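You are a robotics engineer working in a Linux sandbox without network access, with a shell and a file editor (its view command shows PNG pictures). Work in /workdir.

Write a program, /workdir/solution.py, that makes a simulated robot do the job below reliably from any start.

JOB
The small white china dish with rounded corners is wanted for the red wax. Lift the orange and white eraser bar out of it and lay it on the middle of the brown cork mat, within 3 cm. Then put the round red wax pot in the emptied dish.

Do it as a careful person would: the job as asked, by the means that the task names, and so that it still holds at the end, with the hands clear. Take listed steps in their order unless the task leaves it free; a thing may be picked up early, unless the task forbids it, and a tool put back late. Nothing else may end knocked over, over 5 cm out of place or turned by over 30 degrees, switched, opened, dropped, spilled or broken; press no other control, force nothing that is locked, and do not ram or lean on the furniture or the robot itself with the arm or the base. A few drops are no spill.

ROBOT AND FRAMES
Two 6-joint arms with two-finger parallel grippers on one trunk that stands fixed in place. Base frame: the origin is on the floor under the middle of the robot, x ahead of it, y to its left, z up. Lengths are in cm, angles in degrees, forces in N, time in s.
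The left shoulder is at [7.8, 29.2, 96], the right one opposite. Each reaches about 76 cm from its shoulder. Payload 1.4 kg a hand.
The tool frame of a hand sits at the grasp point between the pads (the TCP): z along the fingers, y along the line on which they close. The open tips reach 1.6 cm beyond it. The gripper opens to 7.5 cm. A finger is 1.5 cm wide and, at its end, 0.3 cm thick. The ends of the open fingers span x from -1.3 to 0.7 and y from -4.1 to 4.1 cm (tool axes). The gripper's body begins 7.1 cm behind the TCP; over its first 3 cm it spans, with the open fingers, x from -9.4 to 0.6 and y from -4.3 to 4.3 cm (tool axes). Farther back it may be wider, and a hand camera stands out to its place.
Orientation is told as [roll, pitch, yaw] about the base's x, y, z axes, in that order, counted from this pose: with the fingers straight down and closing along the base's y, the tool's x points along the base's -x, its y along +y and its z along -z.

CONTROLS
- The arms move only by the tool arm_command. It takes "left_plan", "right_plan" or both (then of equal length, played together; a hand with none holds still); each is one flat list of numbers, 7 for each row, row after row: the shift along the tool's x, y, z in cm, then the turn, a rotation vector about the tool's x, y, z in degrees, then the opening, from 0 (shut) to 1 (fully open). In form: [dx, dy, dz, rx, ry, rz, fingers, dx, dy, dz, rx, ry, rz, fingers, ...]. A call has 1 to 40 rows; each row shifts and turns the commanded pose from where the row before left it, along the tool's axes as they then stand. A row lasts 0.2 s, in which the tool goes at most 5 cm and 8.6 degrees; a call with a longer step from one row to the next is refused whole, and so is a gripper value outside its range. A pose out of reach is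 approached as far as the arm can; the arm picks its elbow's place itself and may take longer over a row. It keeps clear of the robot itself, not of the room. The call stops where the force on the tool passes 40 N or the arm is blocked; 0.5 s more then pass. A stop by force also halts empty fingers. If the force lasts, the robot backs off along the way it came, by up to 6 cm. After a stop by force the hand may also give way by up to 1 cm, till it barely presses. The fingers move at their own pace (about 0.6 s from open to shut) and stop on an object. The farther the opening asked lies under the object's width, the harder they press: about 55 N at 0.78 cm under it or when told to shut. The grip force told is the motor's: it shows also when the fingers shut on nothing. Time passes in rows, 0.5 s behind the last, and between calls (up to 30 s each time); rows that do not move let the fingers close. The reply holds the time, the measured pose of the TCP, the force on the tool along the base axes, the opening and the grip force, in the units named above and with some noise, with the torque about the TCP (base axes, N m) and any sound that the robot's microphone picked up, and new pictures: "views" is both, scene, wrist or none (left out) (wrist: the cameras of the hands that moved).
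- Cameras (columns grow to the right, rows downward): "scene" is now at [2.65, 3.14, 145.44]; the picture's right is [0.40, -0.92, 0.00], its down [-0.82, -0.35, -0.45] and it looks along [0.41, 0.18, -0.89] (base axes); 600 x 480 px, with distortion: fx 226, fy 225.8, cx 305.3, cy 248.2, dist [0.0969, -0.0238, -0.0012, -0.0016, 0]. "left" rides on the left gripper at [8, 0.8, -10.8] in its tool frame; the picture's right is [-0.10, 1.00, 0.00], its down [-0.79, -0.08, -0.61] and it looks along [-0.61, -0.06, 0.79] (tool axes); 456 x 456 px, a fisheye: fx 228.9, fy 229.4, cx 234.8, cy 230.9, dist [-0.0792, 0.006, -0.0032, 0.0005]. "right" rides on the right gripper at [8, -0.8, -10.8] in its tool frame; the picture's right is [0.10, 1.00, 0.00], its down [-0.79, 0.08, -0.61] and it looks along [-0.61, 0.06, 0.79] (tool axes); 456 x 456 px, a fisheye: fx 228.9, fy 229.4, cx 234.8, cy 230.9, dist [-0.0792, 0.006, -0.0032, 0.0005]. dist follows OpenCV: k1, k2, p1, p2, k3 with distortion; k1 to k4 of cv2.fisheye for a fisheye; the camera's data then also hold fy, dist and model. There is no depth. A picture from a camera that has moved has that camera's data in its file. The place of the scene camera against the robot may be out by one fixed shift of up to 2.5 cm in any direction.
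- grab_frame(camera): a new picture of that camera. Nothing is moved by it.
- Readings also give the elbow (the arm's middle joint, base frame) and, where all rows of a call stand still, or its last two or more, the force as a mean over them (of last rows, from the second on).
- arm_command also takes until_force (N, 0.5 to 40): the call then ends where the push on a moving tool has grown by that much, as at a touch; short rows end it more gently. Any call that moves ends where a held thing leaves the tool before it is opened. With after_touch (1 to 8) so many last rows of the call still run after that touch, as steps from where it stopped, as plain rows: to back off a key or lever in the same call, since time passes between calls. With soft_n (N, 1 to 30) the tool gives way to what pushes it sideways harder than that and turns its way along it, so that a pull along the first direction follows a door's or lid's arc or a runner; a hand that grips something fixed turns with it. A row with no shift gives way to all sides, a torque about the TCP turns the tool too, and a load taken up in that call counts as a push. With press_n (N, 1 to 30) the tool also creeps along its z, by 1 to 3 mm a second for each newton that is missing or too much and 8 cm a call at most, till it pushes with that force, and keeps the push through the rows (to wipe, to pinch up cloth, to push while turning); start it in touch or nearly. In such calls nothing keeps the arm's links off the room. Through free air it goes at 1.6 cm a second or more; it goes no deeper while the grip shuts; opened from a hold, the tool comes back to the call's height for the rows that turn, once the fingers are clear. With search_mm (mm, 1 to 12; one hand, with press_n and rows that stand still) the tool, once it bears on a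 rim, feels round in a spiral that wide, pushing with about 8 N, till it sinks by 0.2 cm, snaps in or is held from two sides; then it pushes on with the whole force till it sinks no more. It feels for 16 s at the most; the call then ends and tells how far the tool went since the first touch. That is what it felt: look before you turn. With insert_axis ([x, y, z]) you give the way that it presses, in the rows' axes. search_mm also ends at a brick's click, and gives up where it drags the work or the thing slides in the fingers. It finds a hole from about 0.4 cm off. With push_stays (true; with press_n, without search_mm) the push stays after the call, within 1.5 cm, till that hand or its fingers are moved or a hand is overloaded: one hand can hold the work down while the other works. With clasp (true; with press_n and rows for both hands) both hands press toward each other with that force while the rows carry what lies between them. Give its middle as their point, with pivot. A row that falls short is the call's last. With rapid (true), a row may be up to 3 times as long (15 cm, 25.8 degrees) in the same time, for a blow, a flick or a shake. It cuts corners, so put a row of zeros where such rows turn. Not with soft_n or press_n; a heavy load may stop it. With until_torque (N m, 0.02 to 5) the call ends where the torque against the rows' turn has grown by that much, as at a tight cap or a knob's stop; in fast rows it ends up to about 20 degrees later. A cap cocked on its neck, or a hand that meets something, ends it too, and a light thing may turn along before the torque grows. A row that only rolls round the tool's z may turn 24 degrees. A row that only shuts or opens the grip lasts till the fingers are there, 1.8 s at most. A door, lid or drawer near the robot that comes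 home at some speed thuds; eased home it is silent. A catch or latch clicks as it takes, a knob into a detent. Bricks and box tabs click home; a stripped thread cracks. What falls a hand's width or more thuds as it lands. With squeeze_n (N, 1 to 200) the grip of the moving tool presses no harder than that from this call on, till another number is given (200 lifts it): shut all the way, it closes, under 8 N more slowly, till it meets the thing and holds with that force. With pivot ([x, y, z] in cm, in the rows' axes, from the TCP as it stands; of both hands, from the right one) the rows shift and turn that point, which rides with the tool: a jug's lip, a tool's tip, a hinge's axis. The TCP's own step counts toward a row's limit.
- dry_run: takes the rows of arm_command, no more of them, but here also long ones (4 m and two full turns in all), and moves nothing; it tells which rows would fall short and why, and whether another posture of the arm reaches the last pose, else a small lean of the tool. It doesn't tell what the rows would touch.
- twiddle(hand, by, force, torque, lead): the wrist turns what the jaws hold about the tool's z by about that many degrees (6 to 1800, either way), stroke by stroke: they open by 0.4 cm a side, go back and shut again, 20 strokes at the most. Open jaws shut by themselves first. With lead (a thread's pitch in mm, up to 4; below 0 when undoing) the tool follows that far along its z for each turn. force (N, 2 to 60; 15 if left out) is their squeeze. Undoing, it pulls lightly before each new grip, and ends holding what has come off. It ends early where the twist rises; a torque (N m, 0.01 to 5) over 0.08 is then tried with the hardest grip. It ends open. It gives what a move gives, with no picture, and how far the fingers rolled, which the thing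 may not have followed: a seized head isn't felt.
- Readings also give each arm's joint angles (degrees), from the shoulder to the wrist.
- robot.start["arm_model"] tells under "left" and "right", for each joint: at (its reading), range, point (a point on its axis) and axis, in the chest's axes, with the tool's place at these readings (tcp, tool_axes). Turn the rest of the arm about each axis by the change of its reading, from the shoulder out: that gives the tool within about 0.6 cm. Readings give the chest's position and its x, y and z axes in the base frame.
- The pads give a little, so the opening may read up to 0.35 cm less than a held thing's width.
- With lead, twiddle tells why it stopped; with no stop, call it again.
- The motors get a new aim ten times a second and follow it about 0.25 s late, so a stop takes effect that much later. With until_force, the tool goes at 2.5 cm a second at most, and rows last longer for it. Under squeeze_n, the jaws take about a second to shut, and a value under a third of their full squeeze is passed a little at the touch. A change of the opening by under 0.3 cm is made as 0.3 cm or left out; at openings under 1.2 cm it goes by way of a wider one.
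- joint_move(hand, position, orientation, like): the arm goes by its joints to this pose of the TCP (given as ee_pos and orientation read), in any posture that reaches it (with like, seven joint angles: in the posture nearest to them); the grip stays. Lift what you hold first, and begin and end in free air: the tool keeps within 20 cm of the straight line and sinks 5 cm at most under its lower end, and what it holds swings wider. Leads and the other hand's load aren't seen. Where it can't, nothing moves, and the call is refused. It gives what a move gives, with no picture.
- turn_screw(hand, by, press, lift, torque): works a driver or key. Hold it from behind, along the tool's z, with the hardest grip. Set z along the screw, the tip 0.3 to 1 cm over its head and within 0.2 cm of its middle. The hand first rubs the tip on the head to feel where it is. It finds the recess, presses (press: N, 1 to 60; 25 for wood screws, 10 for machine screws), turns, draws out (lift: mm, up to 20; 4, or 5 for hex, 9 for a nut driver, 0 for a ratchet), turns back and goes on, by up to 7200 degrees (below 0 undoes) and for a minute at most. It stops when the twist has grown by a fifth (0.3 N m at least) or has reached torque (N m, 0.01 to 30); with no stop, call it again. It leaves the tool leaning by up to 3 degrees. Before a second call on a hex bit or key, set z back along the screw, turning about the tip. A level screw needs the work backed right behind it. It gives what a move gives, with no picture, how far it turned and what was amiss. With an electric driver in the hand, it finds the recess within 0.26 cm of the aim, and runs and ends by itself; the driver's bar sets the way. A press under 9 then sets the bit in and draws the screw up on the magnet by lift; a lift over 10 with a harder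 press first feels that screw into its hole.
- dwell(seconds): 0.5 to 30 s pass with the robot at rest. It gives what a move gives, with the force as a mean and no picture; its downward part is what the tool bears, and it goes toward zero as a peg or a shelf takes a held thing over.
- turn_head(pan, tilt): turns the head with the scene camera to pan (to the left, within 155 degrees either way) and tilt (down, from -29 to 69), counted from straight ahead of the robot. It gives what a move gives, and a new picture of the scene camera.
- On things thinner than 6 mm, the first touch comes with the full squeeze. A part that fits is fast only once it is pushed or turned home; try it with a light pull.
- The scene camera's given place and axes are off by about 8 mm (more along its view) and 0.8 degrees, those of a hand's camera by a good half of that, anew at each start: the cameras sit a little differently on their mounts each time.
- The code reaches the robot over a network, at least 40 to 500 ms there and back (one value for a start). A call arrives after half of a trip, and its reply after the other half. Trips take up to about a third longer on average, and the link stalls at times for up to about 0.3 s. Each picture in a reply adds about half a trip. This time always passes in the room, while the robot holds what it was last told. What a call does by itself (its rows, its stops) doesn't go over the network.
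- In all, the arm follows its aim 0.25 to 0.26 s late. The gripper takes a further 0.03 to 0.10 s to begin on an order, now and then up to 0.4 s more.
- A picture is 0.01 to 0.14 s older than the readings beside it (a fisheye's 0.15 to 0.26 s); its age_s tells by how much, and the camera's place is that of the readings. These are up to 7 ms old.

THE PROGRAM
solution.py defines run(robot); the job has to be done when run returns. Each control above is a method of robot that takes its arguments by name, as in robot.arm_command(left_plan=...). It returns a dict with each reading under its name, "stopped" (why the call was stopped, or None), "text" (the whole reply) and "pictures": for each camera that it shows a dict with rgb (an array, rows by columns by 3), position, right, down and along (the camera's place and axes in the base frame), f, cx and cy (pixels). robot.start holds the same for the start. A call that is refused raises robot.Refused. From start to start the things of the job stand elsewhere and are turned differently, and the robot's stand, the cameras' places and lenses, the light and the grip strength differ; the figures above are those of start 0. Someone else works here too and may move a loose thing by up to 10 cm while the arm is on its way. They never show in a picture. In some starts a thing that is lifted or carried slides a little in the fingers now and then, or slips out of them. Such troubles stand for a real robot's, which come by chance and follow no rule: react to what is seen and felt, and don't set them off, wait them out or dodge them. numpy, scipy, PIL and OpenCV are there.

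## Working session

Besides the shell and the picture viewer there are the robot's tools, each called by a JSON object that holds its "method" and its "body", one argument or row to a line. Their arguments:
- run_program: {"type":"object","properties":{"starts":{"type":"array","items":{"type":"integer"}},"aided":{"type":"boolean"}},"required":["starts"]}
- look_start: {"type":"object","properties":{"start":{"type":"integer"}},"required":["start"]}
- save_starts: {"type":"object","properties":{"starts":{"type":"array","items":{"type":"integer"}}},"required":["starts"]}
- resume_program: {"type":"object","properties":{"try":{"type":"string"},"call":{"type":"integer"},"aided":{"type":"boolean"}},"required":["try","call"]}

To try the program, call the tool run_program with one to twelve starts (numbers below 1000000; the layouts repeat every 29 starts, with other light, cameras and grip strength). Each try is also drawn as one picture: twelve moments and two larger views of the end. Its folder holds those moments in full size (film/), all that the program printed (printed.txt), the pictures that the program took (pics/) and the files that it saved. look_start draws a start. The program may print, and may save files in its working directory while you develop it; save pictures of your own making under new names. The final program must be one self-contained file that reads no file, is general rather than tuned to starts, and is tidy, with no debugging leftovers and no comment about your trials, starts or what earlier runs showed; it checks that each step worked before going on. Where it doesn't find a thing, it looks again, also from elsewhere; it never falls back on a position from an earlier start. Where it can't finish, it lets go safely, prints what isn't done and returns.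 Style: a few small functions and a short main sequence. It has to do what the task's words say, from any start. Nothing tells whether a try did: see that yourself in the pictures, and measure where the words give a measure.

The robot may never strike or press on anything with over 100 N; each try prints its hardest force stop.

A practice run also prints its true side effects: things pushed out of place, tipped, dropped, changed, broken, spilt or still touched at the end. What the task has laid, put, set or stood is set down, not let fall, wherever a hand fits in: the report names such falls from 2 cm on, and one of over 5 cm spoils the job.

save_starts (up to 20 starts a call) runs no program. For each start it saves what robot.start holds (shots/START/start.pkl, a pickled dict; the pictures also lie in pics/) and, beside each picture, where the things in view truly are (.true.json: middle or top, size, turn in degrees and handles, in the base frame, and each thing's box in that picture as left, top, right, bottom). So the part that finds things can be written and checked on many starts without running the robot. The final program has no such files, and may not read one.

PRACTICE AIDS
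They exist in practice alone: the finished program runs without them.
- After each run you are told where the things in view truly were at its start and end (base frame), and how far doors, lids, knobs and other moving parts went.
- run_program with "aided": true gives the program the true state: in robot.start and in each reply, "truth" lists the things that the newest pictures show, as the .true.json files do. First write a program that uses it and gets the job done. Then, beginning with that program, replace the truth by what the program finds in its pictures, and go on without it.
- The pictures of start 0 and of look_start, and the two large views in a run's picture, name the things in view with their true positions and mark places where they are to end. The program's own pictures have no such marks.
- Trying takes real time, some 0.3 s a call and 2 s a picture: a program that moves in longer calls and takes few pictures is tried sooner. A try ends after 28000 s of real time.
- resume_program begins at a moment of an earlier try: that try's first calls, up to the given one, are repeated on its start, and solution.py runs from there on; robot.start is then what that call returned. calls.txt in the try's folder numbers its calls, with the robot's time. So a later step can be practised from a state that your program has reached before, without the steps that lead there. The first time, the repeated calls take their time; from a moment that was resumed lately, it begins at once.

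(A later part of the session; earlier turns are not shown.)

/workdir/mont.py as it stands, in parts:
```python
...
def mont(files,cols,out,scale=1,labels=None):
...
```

```bash
cd /workdir && ls && ls src runs && cat src/p1.py
```

```text
a1.py
a2.py
a3.py
a4.py
a5.py
a6.py
a7.py
cam.py
explore_head.py
kin.py
mont.py
pics
pnp.pkl
pnp.txt
pnp2.pkl
runs
shots
solution.py
src
start0
t1.py
t2.py
t3.py
tab.py
v
runs:
002_start1
004_start0
005_start1
005_start10
005_start11
005_start2
005_start3
005_start5
005_start7
005_start8

src:
p1.py
"""Move the eraser from the china dish to the middle of the cork mat, then put the wax pot in the dish.

Things are found as colour patches and then measured by fitting their known outlines to the edges in
the picture. The same fit tells how far the hand is off its readings in height and tilt, so every
approach is steered by what the hand's own camera sees. Lengths are in cm, angles in degrees.
"""
from collections import namedtuple

import cv2
import numpy as np
from scipy.spatial.transform import Rotation

DESK = 76.0
UP = np.array([0.0, 0.0, 1.0])
WORK_AREA = np.array([[22.0, -48.0], [78.0, 38.0]])


class Setback(Exception):
    """A step did not work; it may be tried again."""


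# ---------------------------------------------------------------- geometry

def turn(vector):
    return Rotation.from_rotvec(vector, degrees=True).as_matrix()


def heading(yaw):
    return np.array([np.cos(np.radians(yaw)), np.sin(np.radians(yaw)), 0.0])


def wrap(angle, period=360):
    return (angle + period / 2) % period - period / 2


def apart(a, b):
    """Horizontal distance of two points or poses."""
    return float(np.hypot(a[0] - b[0], a[1] - b[1]))


# ---------------------------------------------------------------- the things

HIDDEN, FAINT, BOLD = 0, 1, 2


def ring(size, radius, z, colour, far, near, shift=0.0, hollow=False):
    """Edge samples round a level rounded rectangle that has more of the colour inside (or, if hollow,
    outside). far and near tell how well the edge shows where it faces away from or toward a camera.
    A row holds: point, normal, colour, far, near."""
    core = np.array(size) / 2 - radius
    flat = []
    for angle in np.arange(0, 360, 15):
        normal = heading(angle)[:2].round(9)
        if angle % 90:
            if radius > 0.8 and (angle % 30 == 15 or not core.any()):
                flat.append((np.sign(normal) * core + radius * normal, normal))
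        else:
            side = core * np.abs(normal[::-1])
            for part in np.linspace(-0.85, 0.85, 7) if core.any() else [0]:
                flat.append(((core + radius) * normal + part * side, normal))
    sign = -1 if hollow else 1
    return np.array([[p[0] + shift, p[1], z, *(sign * n), 0, colour, far, near] for p, n in flat])


class Shape:
    """A kind of thing. Its pose is [x, y, z of its foot, yaw of its long side]."""

    def __init__(self, name, size, colour, levels, turns, rings):
        self.name, self.size, self.colour, self.levels, self.turns = name, np.array(size), colour, levels, turns
        edges = np.vstack(rings)
        self.points, self.normals = edges[:, :3], edges[:, 3:6]
        self.colours, self.far, self.near = edges[:, 6:].astype(int).T

    def placed(self, pose):
        axes = turn(UP * pose[3])
        return self.points @ axes.T + pose[:3], self.normals @ axes.T

    def outside(self, pose, points, radius):
        """Horizontal distance of the points from the thing's outline, negative within it."""
        over = np.abs((points - pose[:3]) @ turn(UP * pose[3]))[..., :2] - self.size[:2] / 2 + radius
        return np.linalg.norm(over.clip(0), axis=-1) + over.max(axis=-1).clip(None, 0) - radius


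WHITE, RED, ORANGE, BROWN = range(4)

MAT = Shape("cork mat", (16.0, 12.0, 0.6), BROWN, (0.2, 0.28, 0.38), (0, 90), [
    ring((16.0, 12.0), 1.0, 0.6, BROWN, BOLD, BOLD)])
DISH = Shape("dish", (7.5, 6.0, 2.0), WHITE, (0.27, 0.37, 0.5), (0, 90), [
    ring((7.55, 6.04), 1.27, 2.0, WHITE, BOLD, FAINT),
    ring((6.91, 5.4), 0.95, 2.0, WHITE, FAINT, FAINT, hollow=True),
    ring((7.39, 5.89), 1.27, 0.4, WHITE, HIDDEN, BOLD)])
POT = Shape("wax pot", (4.3, 4.3, 1.8), RED, (0.1, 0.2, 0.32), (0,), [
    ring((4.28, 4.28), 2.14, 1.8, RED, BOLD, FAINT),
    ring((2.4, 2.4), 1.2, 1.8, WHITE, BOLD, BOLD),
    ring((3.96, 3.96), 1.98, 0.0, RED, HIDDEN, BOLD)])
ERASER = Shape("eraser", (6.2, 2.2, 1.2), ORANGE, (0.2, 0.32, 0.45), (0, 90, 180, 270), [
    ring((3.77, 2.25), 0.0, 1.2, ORANGE, BOLD, BOLD, shift=-1.08),
    ring((2.3, 2.2), 0.0, 1.2, WHITE, FAINT, FAINT, shift=1.95)])


# ---------------------------------------------------------------- seeing

def colour_maps(rgb):
    """For each colour: a map to find its edges in, and one, less dependent on light, for its patches."""
    r, g, b = np.moveaxis(cv2.GaussianBlur(rgb.astype(np.float32), (0, 0), 0.6), 2, 0)
    white, red = np.minimum(np.minimum(r, g), b), r - g - (g - b).clip(0)
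    orange = np.minimum(r - g, 3 * (g - b))
    brown = np.minimum(r, 4 * (r - b))
    return (white, red, orange, brown), (white / 255, red / (r + g + 40), orange / (g + 70), brown / 255)


class View:
    """A picture with its camera. error holds how far the camera is off what is told of it: in height,
    and in tilt about the base's x and y round the pivot. certainty is that error's inverse covariance."""

    def __init__(self, picture, pivot=None, mount=0.0, error=(0, 0, 0), spread=(1.5, 0.5, 0.5)):
        self.rgb = picture["rgb"]
        self.edge_maps, self.patch_maps = colour_maps(self.rgb)
        self.position = np.array(picture["position"]) + mount
        self.axes = np.array([picture[k] for k in ("right", "down", "along")]).T
        self.lens = np.array([[picture["f"], 0, picture["cx"]], [0, picture["fy"], picture["cy"]], [0, 0, 1]])
        self.dist, self.fisheye = np.array(picture["dist"], float), picture["model"] == "fisheye"
        self.pivot = self.position if pivot is None else pivot
        self.error, self.certainty = np.array(error, float), np.diag(1 / np.square(spread))

    def camera(self, error=None):
        lift, *tilt = self.error if error is None else error
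        tilted = turn([*tilt, 0])
        return self.pivot + tilted @ (self.position - self.pivot) + lift * UP, tilted @ self.axes

    def project(self, points, error=None):
        position, axes = self.camera(error)
        local = (points - position) @ axes
        local[:, 2] = local[:, 2].clip(0.1)
        model = cv2.fisheye if self.fisheye else cv2
        return model.projectPoints(local[:, None], np.zeros(3), np.zeros(3), self.lens, self.dist)[0][:, 0]

    def rays(self, pixels):
        model = cv2.fisheye if self.fisheye else cv2
        flat = model.undistortPoints(np.array(pixels, float).reshape(-1, 1, 2), self.lens, self.dist)[:, 0]
        rays = np.c_[flat, np.ones(len(flat))] @ self.camera()[1].T
        return rays / np.linalg.norm(rays, axis=1, keepdims=True)

    def onto(self, pixels, z):
        """Where the pixels' rays meet the level z."""
        position, rays = self.camera()[0], self.rays(pixels)
        return position + rays * (z - position[2]) / rays[:, 2:].clip(None, -0.05)

    def shows(self, pixels):
        middle = np.array(self.rgb.shape[1::-1]) / 2
        off = (pixels - middle) / (middle - 6)
        return (np.linalg.norm(off, axis=1) if self.fisheye else np.abs(off).max(axis=1)) < 1

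    def edges(self, points, normals, colours, error, reach):
        """Look up to reach pixels across each edge for the steepest fall of its colour.
        Gives the pixels found, the directions across and how clear each edge is (0 to 1)."""
        pixels = self.project(points, error)
        along = self.project(points + 0.02 * np.cross(UP, normals), error) - pixels
        across = along[:, ::-1] * [-1, 1] / (np.linalg.norm(along, axis=1, keepdims=True) + 1e-9)
        steps = np.arange(-reach - 1, reach + 1.01, 0.25)
        lines = (pixels[:, None] + steps[:, None] * across[:, None]).astype(np.float32)
        values = np.zeros(lines.shape[:2], np.float32)
        for colour in set(colours):
            mine = colours == colour
            values[mine] = cv2.remap(self.edge_maps[colour], lines[mine], None, cv2.INTER_CUBIC)
        falls, steps = (values[:, :-8] - values[:, 8:]) / 2, steps[4:-4]
        best = (falls * np.exp(-0.35 * (steps / reach) ** 2)).argmax(axis=1)
        clear = ((falls[np.arange(len(best)), best] - 2) / 10).clip(0, 1)
        clear *= (best > 0) & (best < len(steps) - 1) & self.shows(pixels)
        return pixels + steps[best, None] * across, across, clear


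Fit = namedtuple("Fit", "score pose error certainty")


def fit(view, shape, pose, z_spread):
    """Draw the shape onto the picture's edges, starting from the pose. The score is the share of its
    edges that are then matched."""
    guess = np.r_[pose, view.error]
    state, prior = guess.copy(), np.diag([0.02, 0.02, z_spread ** -2, 0.001, 0, 0, 0])
    prior[4:, 4:] = view.certainty
    extent = np.ptp(view.project(shape.placed(pose)[0]), axis=0).mean()
    for share in (0.13, 0.09, 0.05, 0.03, 0.02, 0):
        reach = float(np.clip(share * extent, 1.75, 14))
        points, normals = shape.placed(state[:4])
        facing = ((view.camera(state[4:])[0] - points) * normals).sum(axis=1) > 0
        used = np.where(facing, shape.near, shape.far) >= (BOLD if share > 0.04 else FAINT)
        found, across, clear = view.edges(points[used], normals[used], shape.colours[used], state[4:], reach)

        def misses(trial):
            return ((view.project(shape.placed(trial[:4])[0][used], trial[4:]) - found) * across).sum(axis=1)

        miss = misses(state)
        slopes = np.array([misses(state + 0.01 * unit) - miss for unit in np.eye(7)]).T / 0.01
        step = np.zeros(7)
        for scale in reach * np.array([1, 0.5, 0.3, 0.3]):
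            weights = clear / (1 + ((miss + slopes @ step) / scale) ** 2) / max(1, reach / 2) ** 2
            total = slopes.T @ (weights[:, None] * slopes) + prior
            step = -np.linalg.solve(total, slopes.T @ (weights * miss) + prior @ (state - guess))
        state += step
    score = np.mean(clear * (np.abs(miss + slopes @ step) < 1.0))
    return Fit(score, state[:4], state[4:], np.linalg.inv(np.linalg.inv(total)[4:, 4:]))


def candidates(view, shape):
    """Rough poses of the patches in the work area that have the shape's colour and about its size.
    A patch may take in the wall that faces the camera, so it is measured from its far sides."""
    own = shape.points[shape.colours == shape.colour]
    middle, half = (own.max(axis=0) + own.min(axis=0))[:2] / 2, np.ptp(own, axis=0)[:2] / 2
    camera, poses = view.camera()[0], []
    for level in shape.levels:
        mask = (view.patch_maps[shape.colour] > level).astype(np.uint8)
        for contour in cv2.findContours(mask, cv2.RETR_LIST, cv2.CHAIN_APPROX_SIMPLE)[0]:
            hull = cv2.convexHull(contour)
            if cv2.contourArea(hull) < 10:
                continue
            outline = view.onto(hull, DESK + shape.size[2]) - camera
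            centre, sides, yaw = cv2.minAreaRect((outline + camera)[:, :2].astype(np.float32))
            if (np.clip(centre, *WORK_AREA) != centre).any() or not 0.25 < np.prod(sides) / np.prod(2 * half) < 2.6:
                continue
            for extra in shape.turns:
                axes = turn(UP * (yaw + extra))[:2, :2]
                low, high = np.percentile(outline[:, :2] @ axes, [0, 100], axis=0)
                local = np.where(low > 0, high - half, np.where(high < 0, low + half, (low + high) / 2))
                pose = np.array([*(camera[:2] + axes @ (local - middle)), DESK, yaw + extra])
                if not any(apart(pose, p) < 0.3 and abs(wrap(pose[3] - p[3])) < 8 for p in poses):
                    poses.append(pose)
    return poses
```

```bash
cd /workdir && cat solution.py && cat kin.py && cat a3.py && cat a4.py && cat cam.py && cat mont.py
```

```text
import numpy as np, pickle
from scipy.spatial.transform import Rotation as Rot
R0=np.diag([-1.,1,-1])
def ori(rpy): return Rot.from_euler('xyz',rpy,degrees=True).as_matrix()@R0
LOG=[]
class Hand:
    def __init__(s,robot,n):
        s.r=robot;s.n=n;s.p=np.array(robot.start[n+'_ee_pos']);s.R=ori(robot.start[n+'_orientation']);s.g=1.0
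    def rows(s,p,R,g,n=None,step=3.0):
        rv=Rot.from_matrix(s.R.T@R).as_rotvec()
        n=n or int(max(1,np.ceil(np.linalg.norm(p-s.p)/step),np.ceil(np.degrees(np.linalg.norm(rv))/7)))
        out=[];Rc=s.R
        for i in range(n):
            out+=list(Rc.T@(p-s.p)/n)+list(np.degrees(rv)/n)+[g]
            Rc=Rc@Rot.from_rotvec(rv/n).as_matrix()
        return [float(x) for x in out]
    def go(s,p,R,g=None,tag='',views='none',**k):
        p=np.array(p,float);g=s.g if g is None else g
        rows=s.rows(p,R,g)
        r=s.r.arm_command(**{s.n+'_plan':rows},views=views,**k)
        s.p,s.R,s.g=p,R,g
        s.rep(r,tag)
        return r
    def rep(s,r,tag):
        e=np.array(r[s.n+'_ee_pos'])-s.p; a=np.degrees(Rot.from_matrix(ori(r[s.n+'_orientation'])@s.R.T).as_rotvec())
        print(tag,s.n,'t',r['time'],'cmd',s.p.round(2),'err',e.round(2),'ang',a.round(1),'F',r[s.n+'_force'],'w',r[s.n+'_width'],r['stopped'])
        LOG.append(dict(tag=tag,hand=s.n,cmd=(s.p,s.R,s.g),reply=r))
    def look(s,tag):
        return s.go(s.p,s.R,tag=tag,views='wrist')

def lean_for(h,p,yaw):
    b=np.array([6,30 if h=='left' else -30]);d=np.array([np.cos(np.radians(yaw)),np.sin(np.radians(yaw))])
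    for l in range(6,50,2):
        a=np.radians(l)
        if np.linalg.norm(np.array(p[:2])+d*(4.3*np.cos(a)-24*np.sin(a))-b)<50.5: break
    return l
def run(robot):
    T={t['name']:t for t in robot.start['truth'] if 'centre' in t}
    L=Hand(robot,'left');Rr=Hand(robot,'right')
    L.go([28,36,98],ori([0,0,0]),tag='park')
    r=Rr.go([28,-42,98],ori([0,0,0]),tag='park')
    r=robot.turn_head(pan=0,tilt=56); LOG.append(dict(tag='scene',reply=r))
    T.update({t['name']:t for t in r['truth'] if 'centre' in t})
    e=np.array(T['eraser']['centre']);m=np.array(T['cork piercing mat']['centre']);p=np.array(T['sealed wax pot']['centre'])
    l=lean_for('left',e,-45)
    R=ori([0,-10,-45])
    for g in [1,0.5]:
        L.go([m[0]-3,m[1]+3,82],R,g,tag='mat');L.look('matL%.1f'%g)
    R=ori([0,-l,-45])
    L.go([m[0],m[1],87],R,0.5,tag='up')
    for z in [87,83,81]:
        L.go([e[0],e[1],z],R,0.5,tag='dish');r=L.look('dishL%.0f'%z)
    L.go([e[0],e[1],90],R,1,tag='up')
    L.go([28,36,98],ori([0,0,0]),tag='park')
    T.update({t['name']:t for t in r['truth'] if 'centre' in t})
    m=np.array(T['cork piercing mat']['centre']);p=np.array(T['sealed wax pot']['centre'])
    yaw=np.degrees(np.arctan2(m[1]+30,m[0]-6));d=np.array([np.cos(np.radians(yaw)),np.sin(np.radians(yaw)),0])
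    q=m-11*d;q[2]=85
    for g in [1,0.5]:
        Rr.go(q,ori([0,-20,yaw]),g,tag='mat');r=Rr.look('matR%.1f'%g)
    yaw=np.degrees(np.arctan2(p[1]+30,p[0]-6));l=max(lean_for('right',p,yaw),lean_for('right',e,45))
    R=ori([0,-l,yaw])
    for z in [87,83,80.5]:
        T.update({t['name']:t for t in r['truth'] if 'centre' in t});p=np.array(T['sealed wax pot']['centre'])
        Rr.go([p[0],p[1],z],R,1,tag='pot');r=Rr.look('pot%.0f'%z)
    Rr.go([p[0],p[1],86],R,0.6,tag='up')
    R=ori([0,-l,45]);e=np.array(T['eraser']['centre'])
    for z in [85,81.5]:
        Rr.go([e[0],e[1],z],R,0.6,tag='dish');Rr.look('dishR%.0f'%z)
    Rr.go([e[0],e[1],90],R,0.6,tag='up')
    Rr.go([36,-8,93],ori([0,-40,75]),1,tag='side')
    L.go([38,8,90],ori([0,0,0]),0,tag='side');Rr.look('side')
    pickle.dump([l for l in LOG if l['reply']['pictures']],open('log.pkl','wb'))
import numpy as np,pickle,json
from scipy.spatial.transform import Rotation as Rot
from scipy.optimize import least_squares
R0=np.diag([-1.,1,-1])
def ori(rpy): return Rot.from_euler('xyz',rpy,degrees=True).as_matrix()@R0
class Arm:
    def __init__(s,m,chest):
        s.m=m; s.chest=np.array(chest); s.idx=[0,1,3,4,5,6]
        s.at=np.array(m['at']); s.rng=np.array(m['range'])
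    def fk(s,q):
        p=np.array(s.m['tcp']);R=np.array(s.m['tool_axes']).T
        for i in s.idx[::-1]:
            a=np.array(s.m['axis'][i]);a=a/np.linalg.norm(a);c=np.array(s.m['point'][i])
            Q=Rot.from_rotvec(a*np.radians(q[i]-s.at[i])).as_matrix()
            p=c+Q@(p-c);R=Q@R
        return p+s.chest,R
    def ik(s,p,R):
        def f(x):
            q=np.zeros(7);q[s.idx]=x
            pp,RR=s.fk(q)
            return np.r_[pp-p,20*Rot.from_matrix(RR@R.T).as_rotvec()]
        r=least_squares(f,s.at[s.idx],bounds=(s.rng[s.idx,0],s.rng[s.idx,1]))
        return r.x,np.linalg.norm(r.fun)
def truth(s):
    T={}
    for c in ['scene','left','right']:
        for t in json.load(open(f'shots/{s}/pics/000_{c}.true.json'))['things']:
            if 'centre' in t: T[t['name']]=t
    return T
if __name__=='__main__':
    d=pickle.load(open('shots/0/start.pkl','rb'))
    A={h:Arm(d['arm_model'][h],d['chest position']) for h in ['left','right']}
    np.set_printoptions(precision=0,suppress=True,linewidth=200)
    def minlean(h,p,yaw):
        for lean in range(0,60,3):
            q,e=A[h].ik(np.array(p),ori([0,-lean,yaw]))
            if e<0.02 and q[2]>22: return lean,q
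        return None,None
    seen=set()
    for s in range(29):
        T=truth(s)
        e=T['eraser']['centre'];m=T['cork piercing mat']['centre'];p=T['sealed wax pot']['centre']
        k=(round(e[0]),round(e[1]))
        yaw=np.degrees(np.arctan2(p[1]+30,p[0]-6))
        print(s,'pot',p,minlean('right',[p[0],p[1],78],yaw))
        if k in seen: continue
        seen.add(k)
        print('    eraser',e,'L',minlean('left',[e[0],e[1],78],-45),'R',minlean('right',[e[0],e[1],78],-45),'potplace R',minlean('right',[e[0],e[1],78],45))
        print('    mat',m,'L',minlean('left',[m[0],m[1],78],-20),'R',minlean('right',[m[0],m[1],78],-45))
from cam import *;from mont import *;import pickle
from kin import ori
np.set_printoptions(precision=2,suppress=True,linewidth=200)
ims=[];A=[]
for s in [1,2,3,5,7,8,10,11]:
    LOG=pickle.load(open(f'runs/005_start{s}/log.pkl','rb'))
    for l in LOG:
        if l['tag'] in('matL0.5','matR0.5'):
            h=l['hand'];r=l['reply'];c=Cam(r['pictures'][h]);p=np.array(r[h+'_ee_pos']);R=ori(r[h+'_orientation']);w=r[h+'_width']
            c.p=(c.p-p)@R;c.R=R.T@c.R
            ap=[];outl=[]
            for sg in(-1,1):
                u=c.proj([0.6,sg*(w/2+.15),1.6]);S=8;x0,y0=int(u[0]-16),int(u[1]-14)
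                g=c.rgb[y0:y0+34,x0:x0+32,0].astype(np.float32)
                g=cv2.GaussianBlur(cv2.resize(g,None,fx=S,fy=S,interpolation=cv2.INTER_CUBIC),(0,0),3)
                th=(np.percentile(g,5)+np.percentile(g,60))/2
                n,lb,st,_=cv2.connectedComponentsWithStats((g<th).astype(np.uint8))
                k=[i for i in range(1,n) if st[i,1]+st[i,3]==g.shape[0]];k=max(k,key=lambda i:st[i,4])
                yy,xx=np.nonzero(lb==k);top=yy.min();m=yy<top+2.0*S
                ap.append([(xx[m].mean()+.5)/S-.5+x0,(top+.5)/S-.5+y0])
            d=c.rays(ap)
            t=np.linalg.lstsq(np.c_[-d[0],d[1]],[0,w+0.3,0],rcond=None)[0]
            mid=c.p+(d[0]*t[0]+d[1]*t[1])/2
            print(s,h,c.p,'apex',mid,'res',d[1]*t[1]-d[0]*t[0]);A.append(mid)
            if s in(1,2,5,10): ims.append(crop(c,(232,215),50,4,[(np.array(ap),(0,255,0),1)]))
A=np.array(A);print(A.mean(0),A.std(0),A[::2].mean(0),A[1::2].mean(0))
mont(ims,4,'v/m1.png')
from cam import *;from mont import *;import pickle
from kin import ori
from scipy.optimize import least_squares
np.set_printoptions(precision=2,suppress=True,linewidth=200)
def get(l):
    h=l['hand'];r=l['reply'];c=Cam(r['pictures'][h]);p=np.array(r[h+'_ee_pos']);R=ori(r[h+'_orientation']);w=r[h+'_width']
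    c.p=(c.p-p)@R;c.R=R.T@c.R
    ap=[];ok=[]
    for sg in(-1,1):
        u=c.proj([0.6,sg*(w/2+.15),1.6]);S=8;x0,y0=int(u[0]-16),int(u[1]-14)
        g=c.rgb[y0:y0+34,x0:x0+32,0].astype(np.float32)
        g=cv2.GaussianBlur(cv2.resize(g,None,fx=S,fy=S,interpolation=cv2.INTER_CUBIC),(0,0),3)
        th=(np.percentile(g,5)+np.percentile(g,60))/2
        n,lb,st,_=cv2.connectedComponentsWithStats((g<th).astype(np.uint8))
        k=[i for i in range(1,n) if st[i,1]+st[i,3]==g.shape[0]];k=max(k,key=lambda i:st[i,4])
        yy,xx=np.nonzero(lb==k);top=yy.min();m=yy<top+2.0*S
        ap.append([(xx[m].mean()+.5)/S-.5+x0,(top+.5)/S-.5+y0]);ok.append(top>4 and np.ptp(xx[m])<7*S)
    return c,w,np.array(ap),ok
for f in ['004_start0']+[f'005_start{s}' for s in [1,2,3,5,7,8,10,11]]:
  LOG=pickle.load(open(f'runs/{f}/log.pkl','rb'))
  for h in['left','right']:
    D=[get(l) for l in LOG if l['tag'].startswith('mat') and l['reply']['pictures'] and l['hand']==h and l['tag']!='mat0.0']
    if not D: continue
    def res(x): return np.concatenate([c.proj(x[:3]+[0,sg*(w/2+x[3]),0])-a for c,w,ap,ok in D for sg,a,o in zip((-1,1),ap,ok) if o])
    r=least_squares(res,[.6,0,1.6,.15]);print(f,h,r.x,len(r.fun),np.abs(r.fun).max().round(2))
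    if f=='004_start0':
        l=[l for l in LOG if l['tag']=='mat0.0'][0];c,w,_,_=get(l);c.p=c.p-(r.x[:3]-[.6,0,1.5])
        for z in np.arange(1.6,-2.1,-.3):
            y=np.linspace(-2.5,2.5,201);u=c.proj(np.c_[np.full(201,.6),y,np.full(201,z)]).astype(np.float32)
            v=cv2.remap(c.rgb[...,0],u[None,:,0],u[None,:,1],cv2.INTER_LINEAR)[0];d=y[v<95]
            print('   z %.1f'%z,(d.min().round(2),d.max().round(2)) if len(d) else None)
import numpy as np,cv2
class Cam:
    def __init__(s,p):
        s.rgb=p['rgb'];s.p=np.array(p['position'],float);s.R=np.array([p['right'],p['down'],p['along']],float).T
        s.f=np.array([p['f'],p['fy']]);s.c=np.array([p['cx'],p['cy']]);s.k=np.array(p['dist']);s.fish=p['model']=='fisheye'
    def projc(s,v):
        if s.fish:
            r=np.hypot(v[...,0],v[...,1])+1e-9;t=np.arctan2(r,v[...,2]);t2=t*t
            d=t*(1+t2*(s.k[0]+t2*(s.k[1]+t2*(s.k[2]+t2*s.k[3]))))
            return v[...,:2]*(d/r)[...,None]*s.f+s.c
        x=v[...,0]/v[...,2];y=v[...,1]/v[...,2];r2=x*x+y*y;k=s.k
        g=1+r2*(k[0]+r2*(k[1]+r2*k[4]))
        return np.stack([x*g+2*k[2]*x*y+k[3]*(r2+2*x*x),y*g+k[2]*(r2+2*y*y)+2*k[3]*x*y],-1)*s.f+s.c
    def proj(s,P): return s.projc((np.asarray(P)-s.p)@s.R)
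def rrect(L,W,r,n=6,m=8):
    pts=[]
    cs=[(1,1),(-1,1),(-1,-1),(1,-1)]
    for k,(a,b) in enumerate(cs):
        t=np.linspace(0,np.pi/2,n)+k*np.pi/2
        arc=np.c_[a*(L/2-r)+r*np.cos(t),b*(W/2-r)+r*np.sin(t)]
        pts+=list(arc)
        a2,b2=cs[(k+1)%4];t2=(k+1)*np.pi/2
        nx=np.array([a2*(L/2-r)+r*np.cos(t2),b2*(W/2-r)+r*np.sin(t2)])
        pts+=list(np.linspace(arc[-1],nx,m+2)[1:-1])
    return np.array(pts)
def place(pts,c,yaw,z):
    a=np.radians(yaw);R=np.array([[np.cos(a),-np.sin(a)],[np.sin(a),np.cos(a)]])
    return np.c_[pts@R.T+np.array(c[:2]),np.full(len(pts),z)]
def crop(cam,c,half,S,polys=()):
    x0,y0=int(c[0]-half),int(c[1]-half)
    M=np.array([[S,0,-x0*S+(S-1)/2],[0,S,-y0*S+(S-1)/2]],float)
    im=cv2.warpAffine(cam.rgb[...,::-1],M,(2*half*S,2*half*S),flags=cv2.INTER_CUBIC)
    for q,col,*kind in polys:
        q=(np.asarray(q)@M[:,:2].T+M[:,2])
        if kind:
            for x in q: cv2.circle(im,(int(x[0]*16),int(x[1]*16)),24,col,-1,cv2.LINE_AA,4)
        else: cv2.polylines(im,[(q*16).astype(np.int32)],True,col,1,cv2.LINE_AA,4)
    return im
def rays(s,uv):
    K=np.array([[s.f[0],0,s.c[0]],[0,s.f[1],s.c[1]],[0,0,1]])
    uv=np.asarray(uv,float).reshape(-1,1,2)
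    n=(cv2.fisheye.undistortPoints(uv,K,s.k) if s.fish else cv2.undistortPoints(uv,K,s.k))[:,0]
    v=np.c_[n,np.ones(len(n))];return v/np.linalg.norm(v,axis=1)[:,None]@s.R.T
Cam.rays=rays
import sys,cv2,numpy as np
def mont(files,cols,out,scale=1,labels=None):
    ims=[cv2.imread(f) if isinstance(f,str) else f for f in files]
    h=max(i.shape[0] for i in ims);w=max(i.shape[1] for i in ims)
    rows=(len(ims)+cols-1)//cols
    M=np.zeros((rows*h,cols*w,3),np.uint8)
    for k,i in enumerate(ims):
        i=i.copy()
        if labels: cv2.putText(i,str(labels[k]),(3,16),0,0.5,(0,255,255),1)
        M[k//cols*h:k//cols*h+i.shape[0],k%cols*w:k%cols*w+i.shape[1]]=i
    if scale!=1: M=cv2.resize(M,None,fx=scale,fy=scale,interpolation=cv2.INTER_CUBIC if scale>1 else cv2.INTER_AREA)
    cv2.imwrite(out,M)
```

```bash
cd /workdir && cat t1.py && cat t3.py && ls runs/005_start8 runs/005_start8/pics && cat runs/005_start8/printed.txt | cut -c1-200 | head -50; nproc
```

```text
import sys,pickle,time,numpy as np
sys.path.insert(0,'src');from p1 import *
import a5
from kin import ori
np.set_printoptions(precision=2,suppress=True,linewidth=200)
D=pickle.load(open('pnp.pkl','rb'));D2={(d[0],d[1]):d for d in pickle.load(open('pnp2.pkl','rb'))[0]}
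N={DISH:'china paint palette',POT:'sealed wax pot',MAT:'cork piercing mat',ERASER:'eraser'}
res={}
t0=time.time()
for d in D:
    d=D2.get((d[0],d[1]),d)
    s,tag,c,T,tcp,x,sc,l=d;h=l['hand']
    shapes=[DISH,ERASER] if tag.startswith('dish') else [POT] if tag.startswith('pot') else [MAT]
    v=View(l['reply']['pictures'][h],tcp,spread=(.8,2.5,2.5));k=a5.moved(c,x,tcp)
    for sh in shapes:
        C=candidates(v,sh)
        for p in C: p[2]=DESK+(0.4 if sh is ERASER else 0)
        F=sorted([fit(v,sh,p,.1) for p in C],key=lambda f:-f.score)
        if not F: print(s,tag,sh.name,'none');continue
        f=F[0];v.error,v.certainty=f.error,f.certainty
        cp,ca=v.camera();t=np.array(T[N[sh]]['centre']);t[2]=T[N[sh]]['foot_top_z'][0]
        got=k.p+k.R@ca.T@(f.pose[:3]-cp);e=(got-t)@turn(UP*l['reply'][h+'_orientation'][2])
        other=[g.score for g in F if apart(g.pose,f.pose)>1 or (sh is not POT and abs(wrap(g.pose[3]-f.pose[3],360 if sh is ERASER else 180))>20)]
        ye=wrap(f.pose[3]+x[5]+45,360 if sh is ERASER else 180) if sh is not POT else 0
        row=np.r_[e,ye,f.error[1:]-x[3:5],f.score,max(other+[0]),len(C)]
        res.setdefault((tag,sh.name),[]).append(row)
        if np.abs(e).max()>.3 or abs(ye)>3: print(s,tag,sh.name,row,int(sc))
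for k,r in res.items():
    r=np.array(r);print(k,'med',np.median(r,0)[:6],'sd',r.std(0)[:6],'score min %.2f other max %.2f n %d'%(r[:,6].min(),r[:,7].max(),r[:,8].max()))
print(time.time()-t0)
import sys,pickle,time,numpy as np
sys.path.insert(0,'src');from p1 import *
from kin import truth
np.set_printoptions(precision=2,suppress=True,linewidth=200)
N={DISH:'china paint palette',POT:'sealed wax pot',MAT:'cork piercing mat',ERASER:'eraser'}
P=[(f'park{s}',s,pickle.load(open(f'runs/005_start{s}/log.pkl','rb'))[0]['reply']['pictures']['scene']) for s in [1,2,3,5,7,8,10,11]]
P+=[(f'start{s}',s,pickle.load(open(f'shots/{s}/start.pkl','rb'))['pictures']['scene']) for s in range(29)]
R={}
for n,s,p in P:
    T=truth(s);v=View(p)
    for sh in N:
        F=[fit(v,sh,c,.1) for c in candidates(v,sh)];t=T[N[sh]]['centre']
        R.setdefault(sh.name,[]).append((max([f.score for f in F if apart(f.pose,t)<4]+[0]),max([f.score for f in F if apart(f.pose,t)>=4]+[0]),min([apart(f.pose,t) for f in F]+[9])))
for k,r in R.items():
    r=np.array(r);print(k,'\n true ',(r[:,0]*100).astype(int),'\n false',(r[:,1]*100).astype(int),'\n err',r[:8,2])
runs/005_start8:
calls.txt
film
film.png
log.pkl
pics
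printed.txt
solution.py

runs/005_start8/pics:
000_left.json
000_left.png
000_right.json
000_right.png
000_scene.json
000_scene.png
004_scene.json
004_scene.png
006_left.json
006_left.png
008_left.json
008_left.png
012_left.json
012_left.png
014_left.json
014_left.png
017_left.json
017_left.png
022_right.json
022_right.png
025_right.json
025_right.png
027_right.json
027_right.png
029_right.json
029_right.png
032_right.json
032_right.png
035_right.json
035_right.png
038_right.json
038_right.png
043_right.json
043_right.png
park left t 2.4 cmd [28. 36. 98.] err [ 0.07  0.11 -0.19] ang [0.3 0.  0. ] F [4.6, 0.0, 2.1] w 7.5 None
park right t 5.4 cmd [ 28. -42.  98.] err [-0.39  0.06 -0.17] ang [-0.2  0.4  0.2] F [-3.6, 0.7, -3.0] w 7.5 None
mat left t 9.2 cmd [44.7 18.2 82. ] err [-0.38  0.29  0.3 ] ang [ 0.3 -0.1  0.5] F [-6.6, 2.7, 0.7] w 7.5 None
matL1.0 left t 10.0 cmd [44.7 18.2 82. ] err [-0.36  0.26  0.22] ang [ 0.2 -0.1  0.4] F [-3.8, 2.3, 0.8] w 7.5 None
mat left t 11.2 cmd [44.7 18.2 82. ] err [-0.26  0.21  0.25] ang [ 0.2 -0.2  0.4] F [-4.4, 2.6, -0.5] w 3.81 None
matL0.5 left t 12.0 cmd [44.7 18.2 82. ] err [-0.26  0.2   0.25] ang [ 0.2 -0.2  0.4] F [-3.5, 2.1, 0.5] w 3.81 None
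up left t 13.3 cmd [47.7 15.2 87. ] err [-0.51  0.46 -0.69] ang [0.9 1.5 0.1] F [3.8, -0.8, -0.6] w 3.81 None
dish left t 15.1 cmd [52.  -1.7 87. ] err [0.01 0.3  0.42] ang [-0.6 -0.3 -0.2] F [-11.2, 8.6, -2.9] w 3.81 None
dishL87 left t 15.8 cmd [52.  -1.7 87. ] err [0.   0.26 0.44] ang [-0.6 -0.3 -0.2] F [-6.4, 5.0, -1.5] w 3.81 None
dish left t 16.9 cmd [52.  -1.7 83. ] err [0.18 0.13 0.87] ang [-0.7 -0.4 -0.2] F [3.5, -1.5, 1.7] w 3.81 None
dishL83 left t 17.7 cmd [52.  -1.7 83. ] err [0.17 0.13 0.85] ang [-0.7 -0.4 -0.2] F [1.2, 0.5, 1.6] w 3.81 None
dish left t 18.5 cmd [52.  -1.7 81. ] err [0.16 0.14 0.85] ang [-0.6 -0.3 -0.2] F [0.6, -0.2, 1.0] w 3.81 None
dishL81 left t 19.3 cmd [52.  -1.7 81. ] err [0.16 0.14 0.85] ang [-0.6 -0.3 -0.2] F [0.5, 0.6, 1.5] w 3.81 None
up left t 20.5 cmd [52.  -1.7 90. ] err [ 0.26 -0.05  0.92] ang [-1.1 -1.3 -0.4] F [-9.0, 6.2, -1.4] w 7.5 None
park left t 24.3 cmd [28. 36. 98.] err [ 0.31  0.01 -0.09] ang [-0.2 -0.4 -0.3] F [5.2, 0.0, 2.2] w 7.5 None
mat right t 28.5 cmd [40.24  7.12 85.  ] err [ 0.14 -0.08  0.5 ] ang [ 1.1 -0.5 -0.4] F [-7.1, -6.8, -0.7] w 7.5 None
matR1.0 right t 29.3 cmd [40.24  7.12 85.  ] err [ 0.08 -0.01  0.54] ang [ 1.  -0.4 -0.4] F [-5.0, -4.7, -0.5] w 7.5 None
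mat right t 30.3 cmd [40.24  7.12 85.  ] err [ 0.07 -0.02  0.51] ang [ 0.6 -0.1 -0.4] F [-4.5, -4.7, -0.6] w 3.81 None
matR0.5 right t 31.1 cmd [40.24  7.12 85.  ] err [ 0.07 -0.02  0.51] ang [ 0.6 -0.1 -0.4] F [-3.5, -5.1, -1.4] w 3.81 None
pot right t 33.1 cmd [49.9 -9.  87. ] err [-0.29 -0.08 -0.62] ang [-0.3  0.7 -0.1] F [5.7, 3.3, -0.4] w 7.5 None
pot87 right t 33.9 cmd [49.9 -9.  87. ] err [-0.27 -0.13 -0.63] ang [-0.3  0.8 -0. ] F [1.7, 0.1, -1.1] w 7.5 None
pot right t 35.0 cmd [49.9 -9.  83. ] err [0.31 0.19 0.86] ang [ 0.6 -1.  -0. ] F [-0.2, -0.7, 2.2] w 7.5 None
pot83 right t 35.8 cmd [49.9 -9.  83. ] err [0.31 0.19 0.87] ang [ 0.6 -1.  -0. ] F [-0.1, 1.1, 0.8] w 7.5 None
pot right t 36.8 cmd [45.1 -7.7 80.5] err [ 0.07 -0.14 -0.3 ] ang [-0.   0.8  0. ] F [5.4, 2.4, -1.2] w 7.5 None
pot80 right t 37.6 cmd [45.1 -7.7 80.5] err [ 0.05 -0.11 -0.32] ang [-0.   0.8  0.1] F [4.4, 2.0, -1.0] w 7.5 None
up right t 39.1 cmd [45.1 -7.7 86. ] err [-0.17 -0.29 -0.83] ang [-0.3  0.8  0.2] F [-0.1, 0.5, -1.9] w 4.5 None
dish right t 40.5 cmd [52.  -1.7 85. ] err [ 0.37 -0.35  0.5 ] ang [ 0.4 -0.9 -0.7] F [-9.7, -4.4, -0.4] w 4.5 None
dishR85 right t 41.3 cmd [52.  -1.7 85. ] err [ 0.35 -0.3   0.52] ang [ 0.4 -0.9 -0.6] F [-7.8, -5.4, -0.6] w 4.5 None
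dish right t 42.3 cmd [52.  -1.7 81.5] err [ 0.28 -0.14  0.81] ang [ 0.3 -0.8 -0.5] F [1.8, 0.3, 1.7] w 4.5 None
dishR82 right t 43.1 cmd [52.  -1.7 81.5] err [ 0.27 -0.14  0.81] ang [ 0.3 -0.8 -0.5] F [1.2, 0.5, 1.3] w 4.5 None
up right t 44.4 cmd [52.  -1.7 90. ] err [ 0.42 -0.14  0.52] ang [ 0.5 -1.2 -0.6] F [-10.5, -6.7, -2.2] w 4.5 None
side right t 46.2 cmd [36. -8. 93.] err [ 0.07  0.06 -0.15] ang [-0.1  0.1 -0.3] F [5.0, 2.4, 1.7] w 7.5 None
side left t 49.0 cmd [38.  8. 90.] err [-0.01  0.17 -0.01] ang [-0.8 -0.1 -0.3] F [-5.9, 3.6, -1.5] w 0.0 None
side right t 49.7 cmd [36. -8. 93.] err [-0.05  0.   -0.23] ang [-0.1  0.3 -0.4] F [3.8, 2.3, 1.1] w 7.5 None
2
```

View /workdir/start0/pics/000_scene.png

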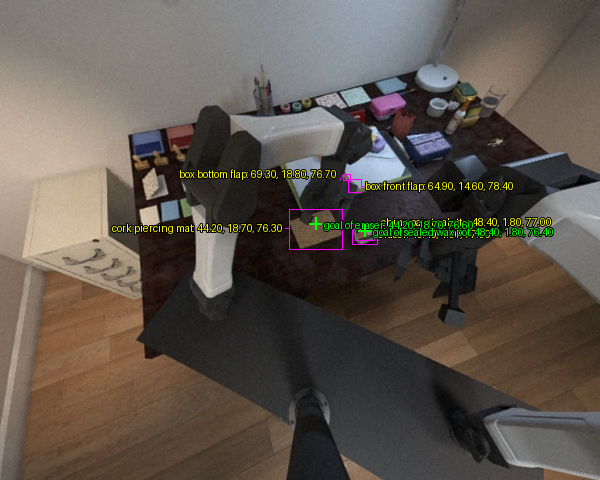

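```bash
cd /workdir && python -c "
from mont import *
d='runs/005_start8/pics/'
mont([d+f for f in ['008_left.png','012_left.png','017_left.png','025_right.png','027_right.png','032_right.png','035_right.png','038_right.png']],4,'v/m2.png',labels=['matL','dishL87','dishL81','matR','pot87','pot80','dishR85','dishR82'])
"; python - <<'E'
import pickle
d=pickle.load(open('/workdir/shots/0/start.pkl','rb'))
print(d.keys()); print(d['arm_model']['right'])
E
```

```text
dict_keys(['stopped', 'text', 'time', 'left_ee_pos', 'left_orientation', 'left_force', 'left_torque', 'left_width', 'left_gripper_force', 'left_joint angles', 'left_elbow', 'right_ee_pos', 'right_orientation', 'right_force', 'right_torque', 'right_width', 'right_gripper_force', 'right_joint angles', 'right_elbow', 'chest position', 'chest axes', 'head pan, tilt', 'pictures', 'arm_model'])
{'at': [39.43, 7.63, 0.0, 89.23, 82.91, 89.61, 39.39], 'range': [[-148.0, 173.0], [-88.0, 118.0], [0.0, 0.0], [2.0, 175.0], [-88.0, 88.0], [2.0, 178.0], [-118.0, 118.0]], 'point': [[6.0, -30.0, -4.09], [7.54, -28.73, 0.0], [7.54, -28.73, 0.0], [10.25, -26.5, 26.17], [29.59, -10.6, 29.19], [32.67, -8.07, 21.81], [29.61, -10.55, 18.26]], 'axis': [[0.0, 0.0, 1.0], [-0.6351, 0.7724, 0.0], [0.0, 0.0, 0.0], [-0.6351, 0.7724, 0.0], [-0.6351, 0.7724, 0.0], [-0.7724, -0.6351, -0.0039], [-0.0013, 0.0077, -1.0]], 'slides': [False, False, False, False, False, False, False], 'tcp': [25.2, -10.46, 5.17], 'tool_axes': [[-1.0, -0.0008, 0.0013], [-0.0007, 1.0, 0.0077], [-0.0013, 0.0077, -1.0]]}
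```

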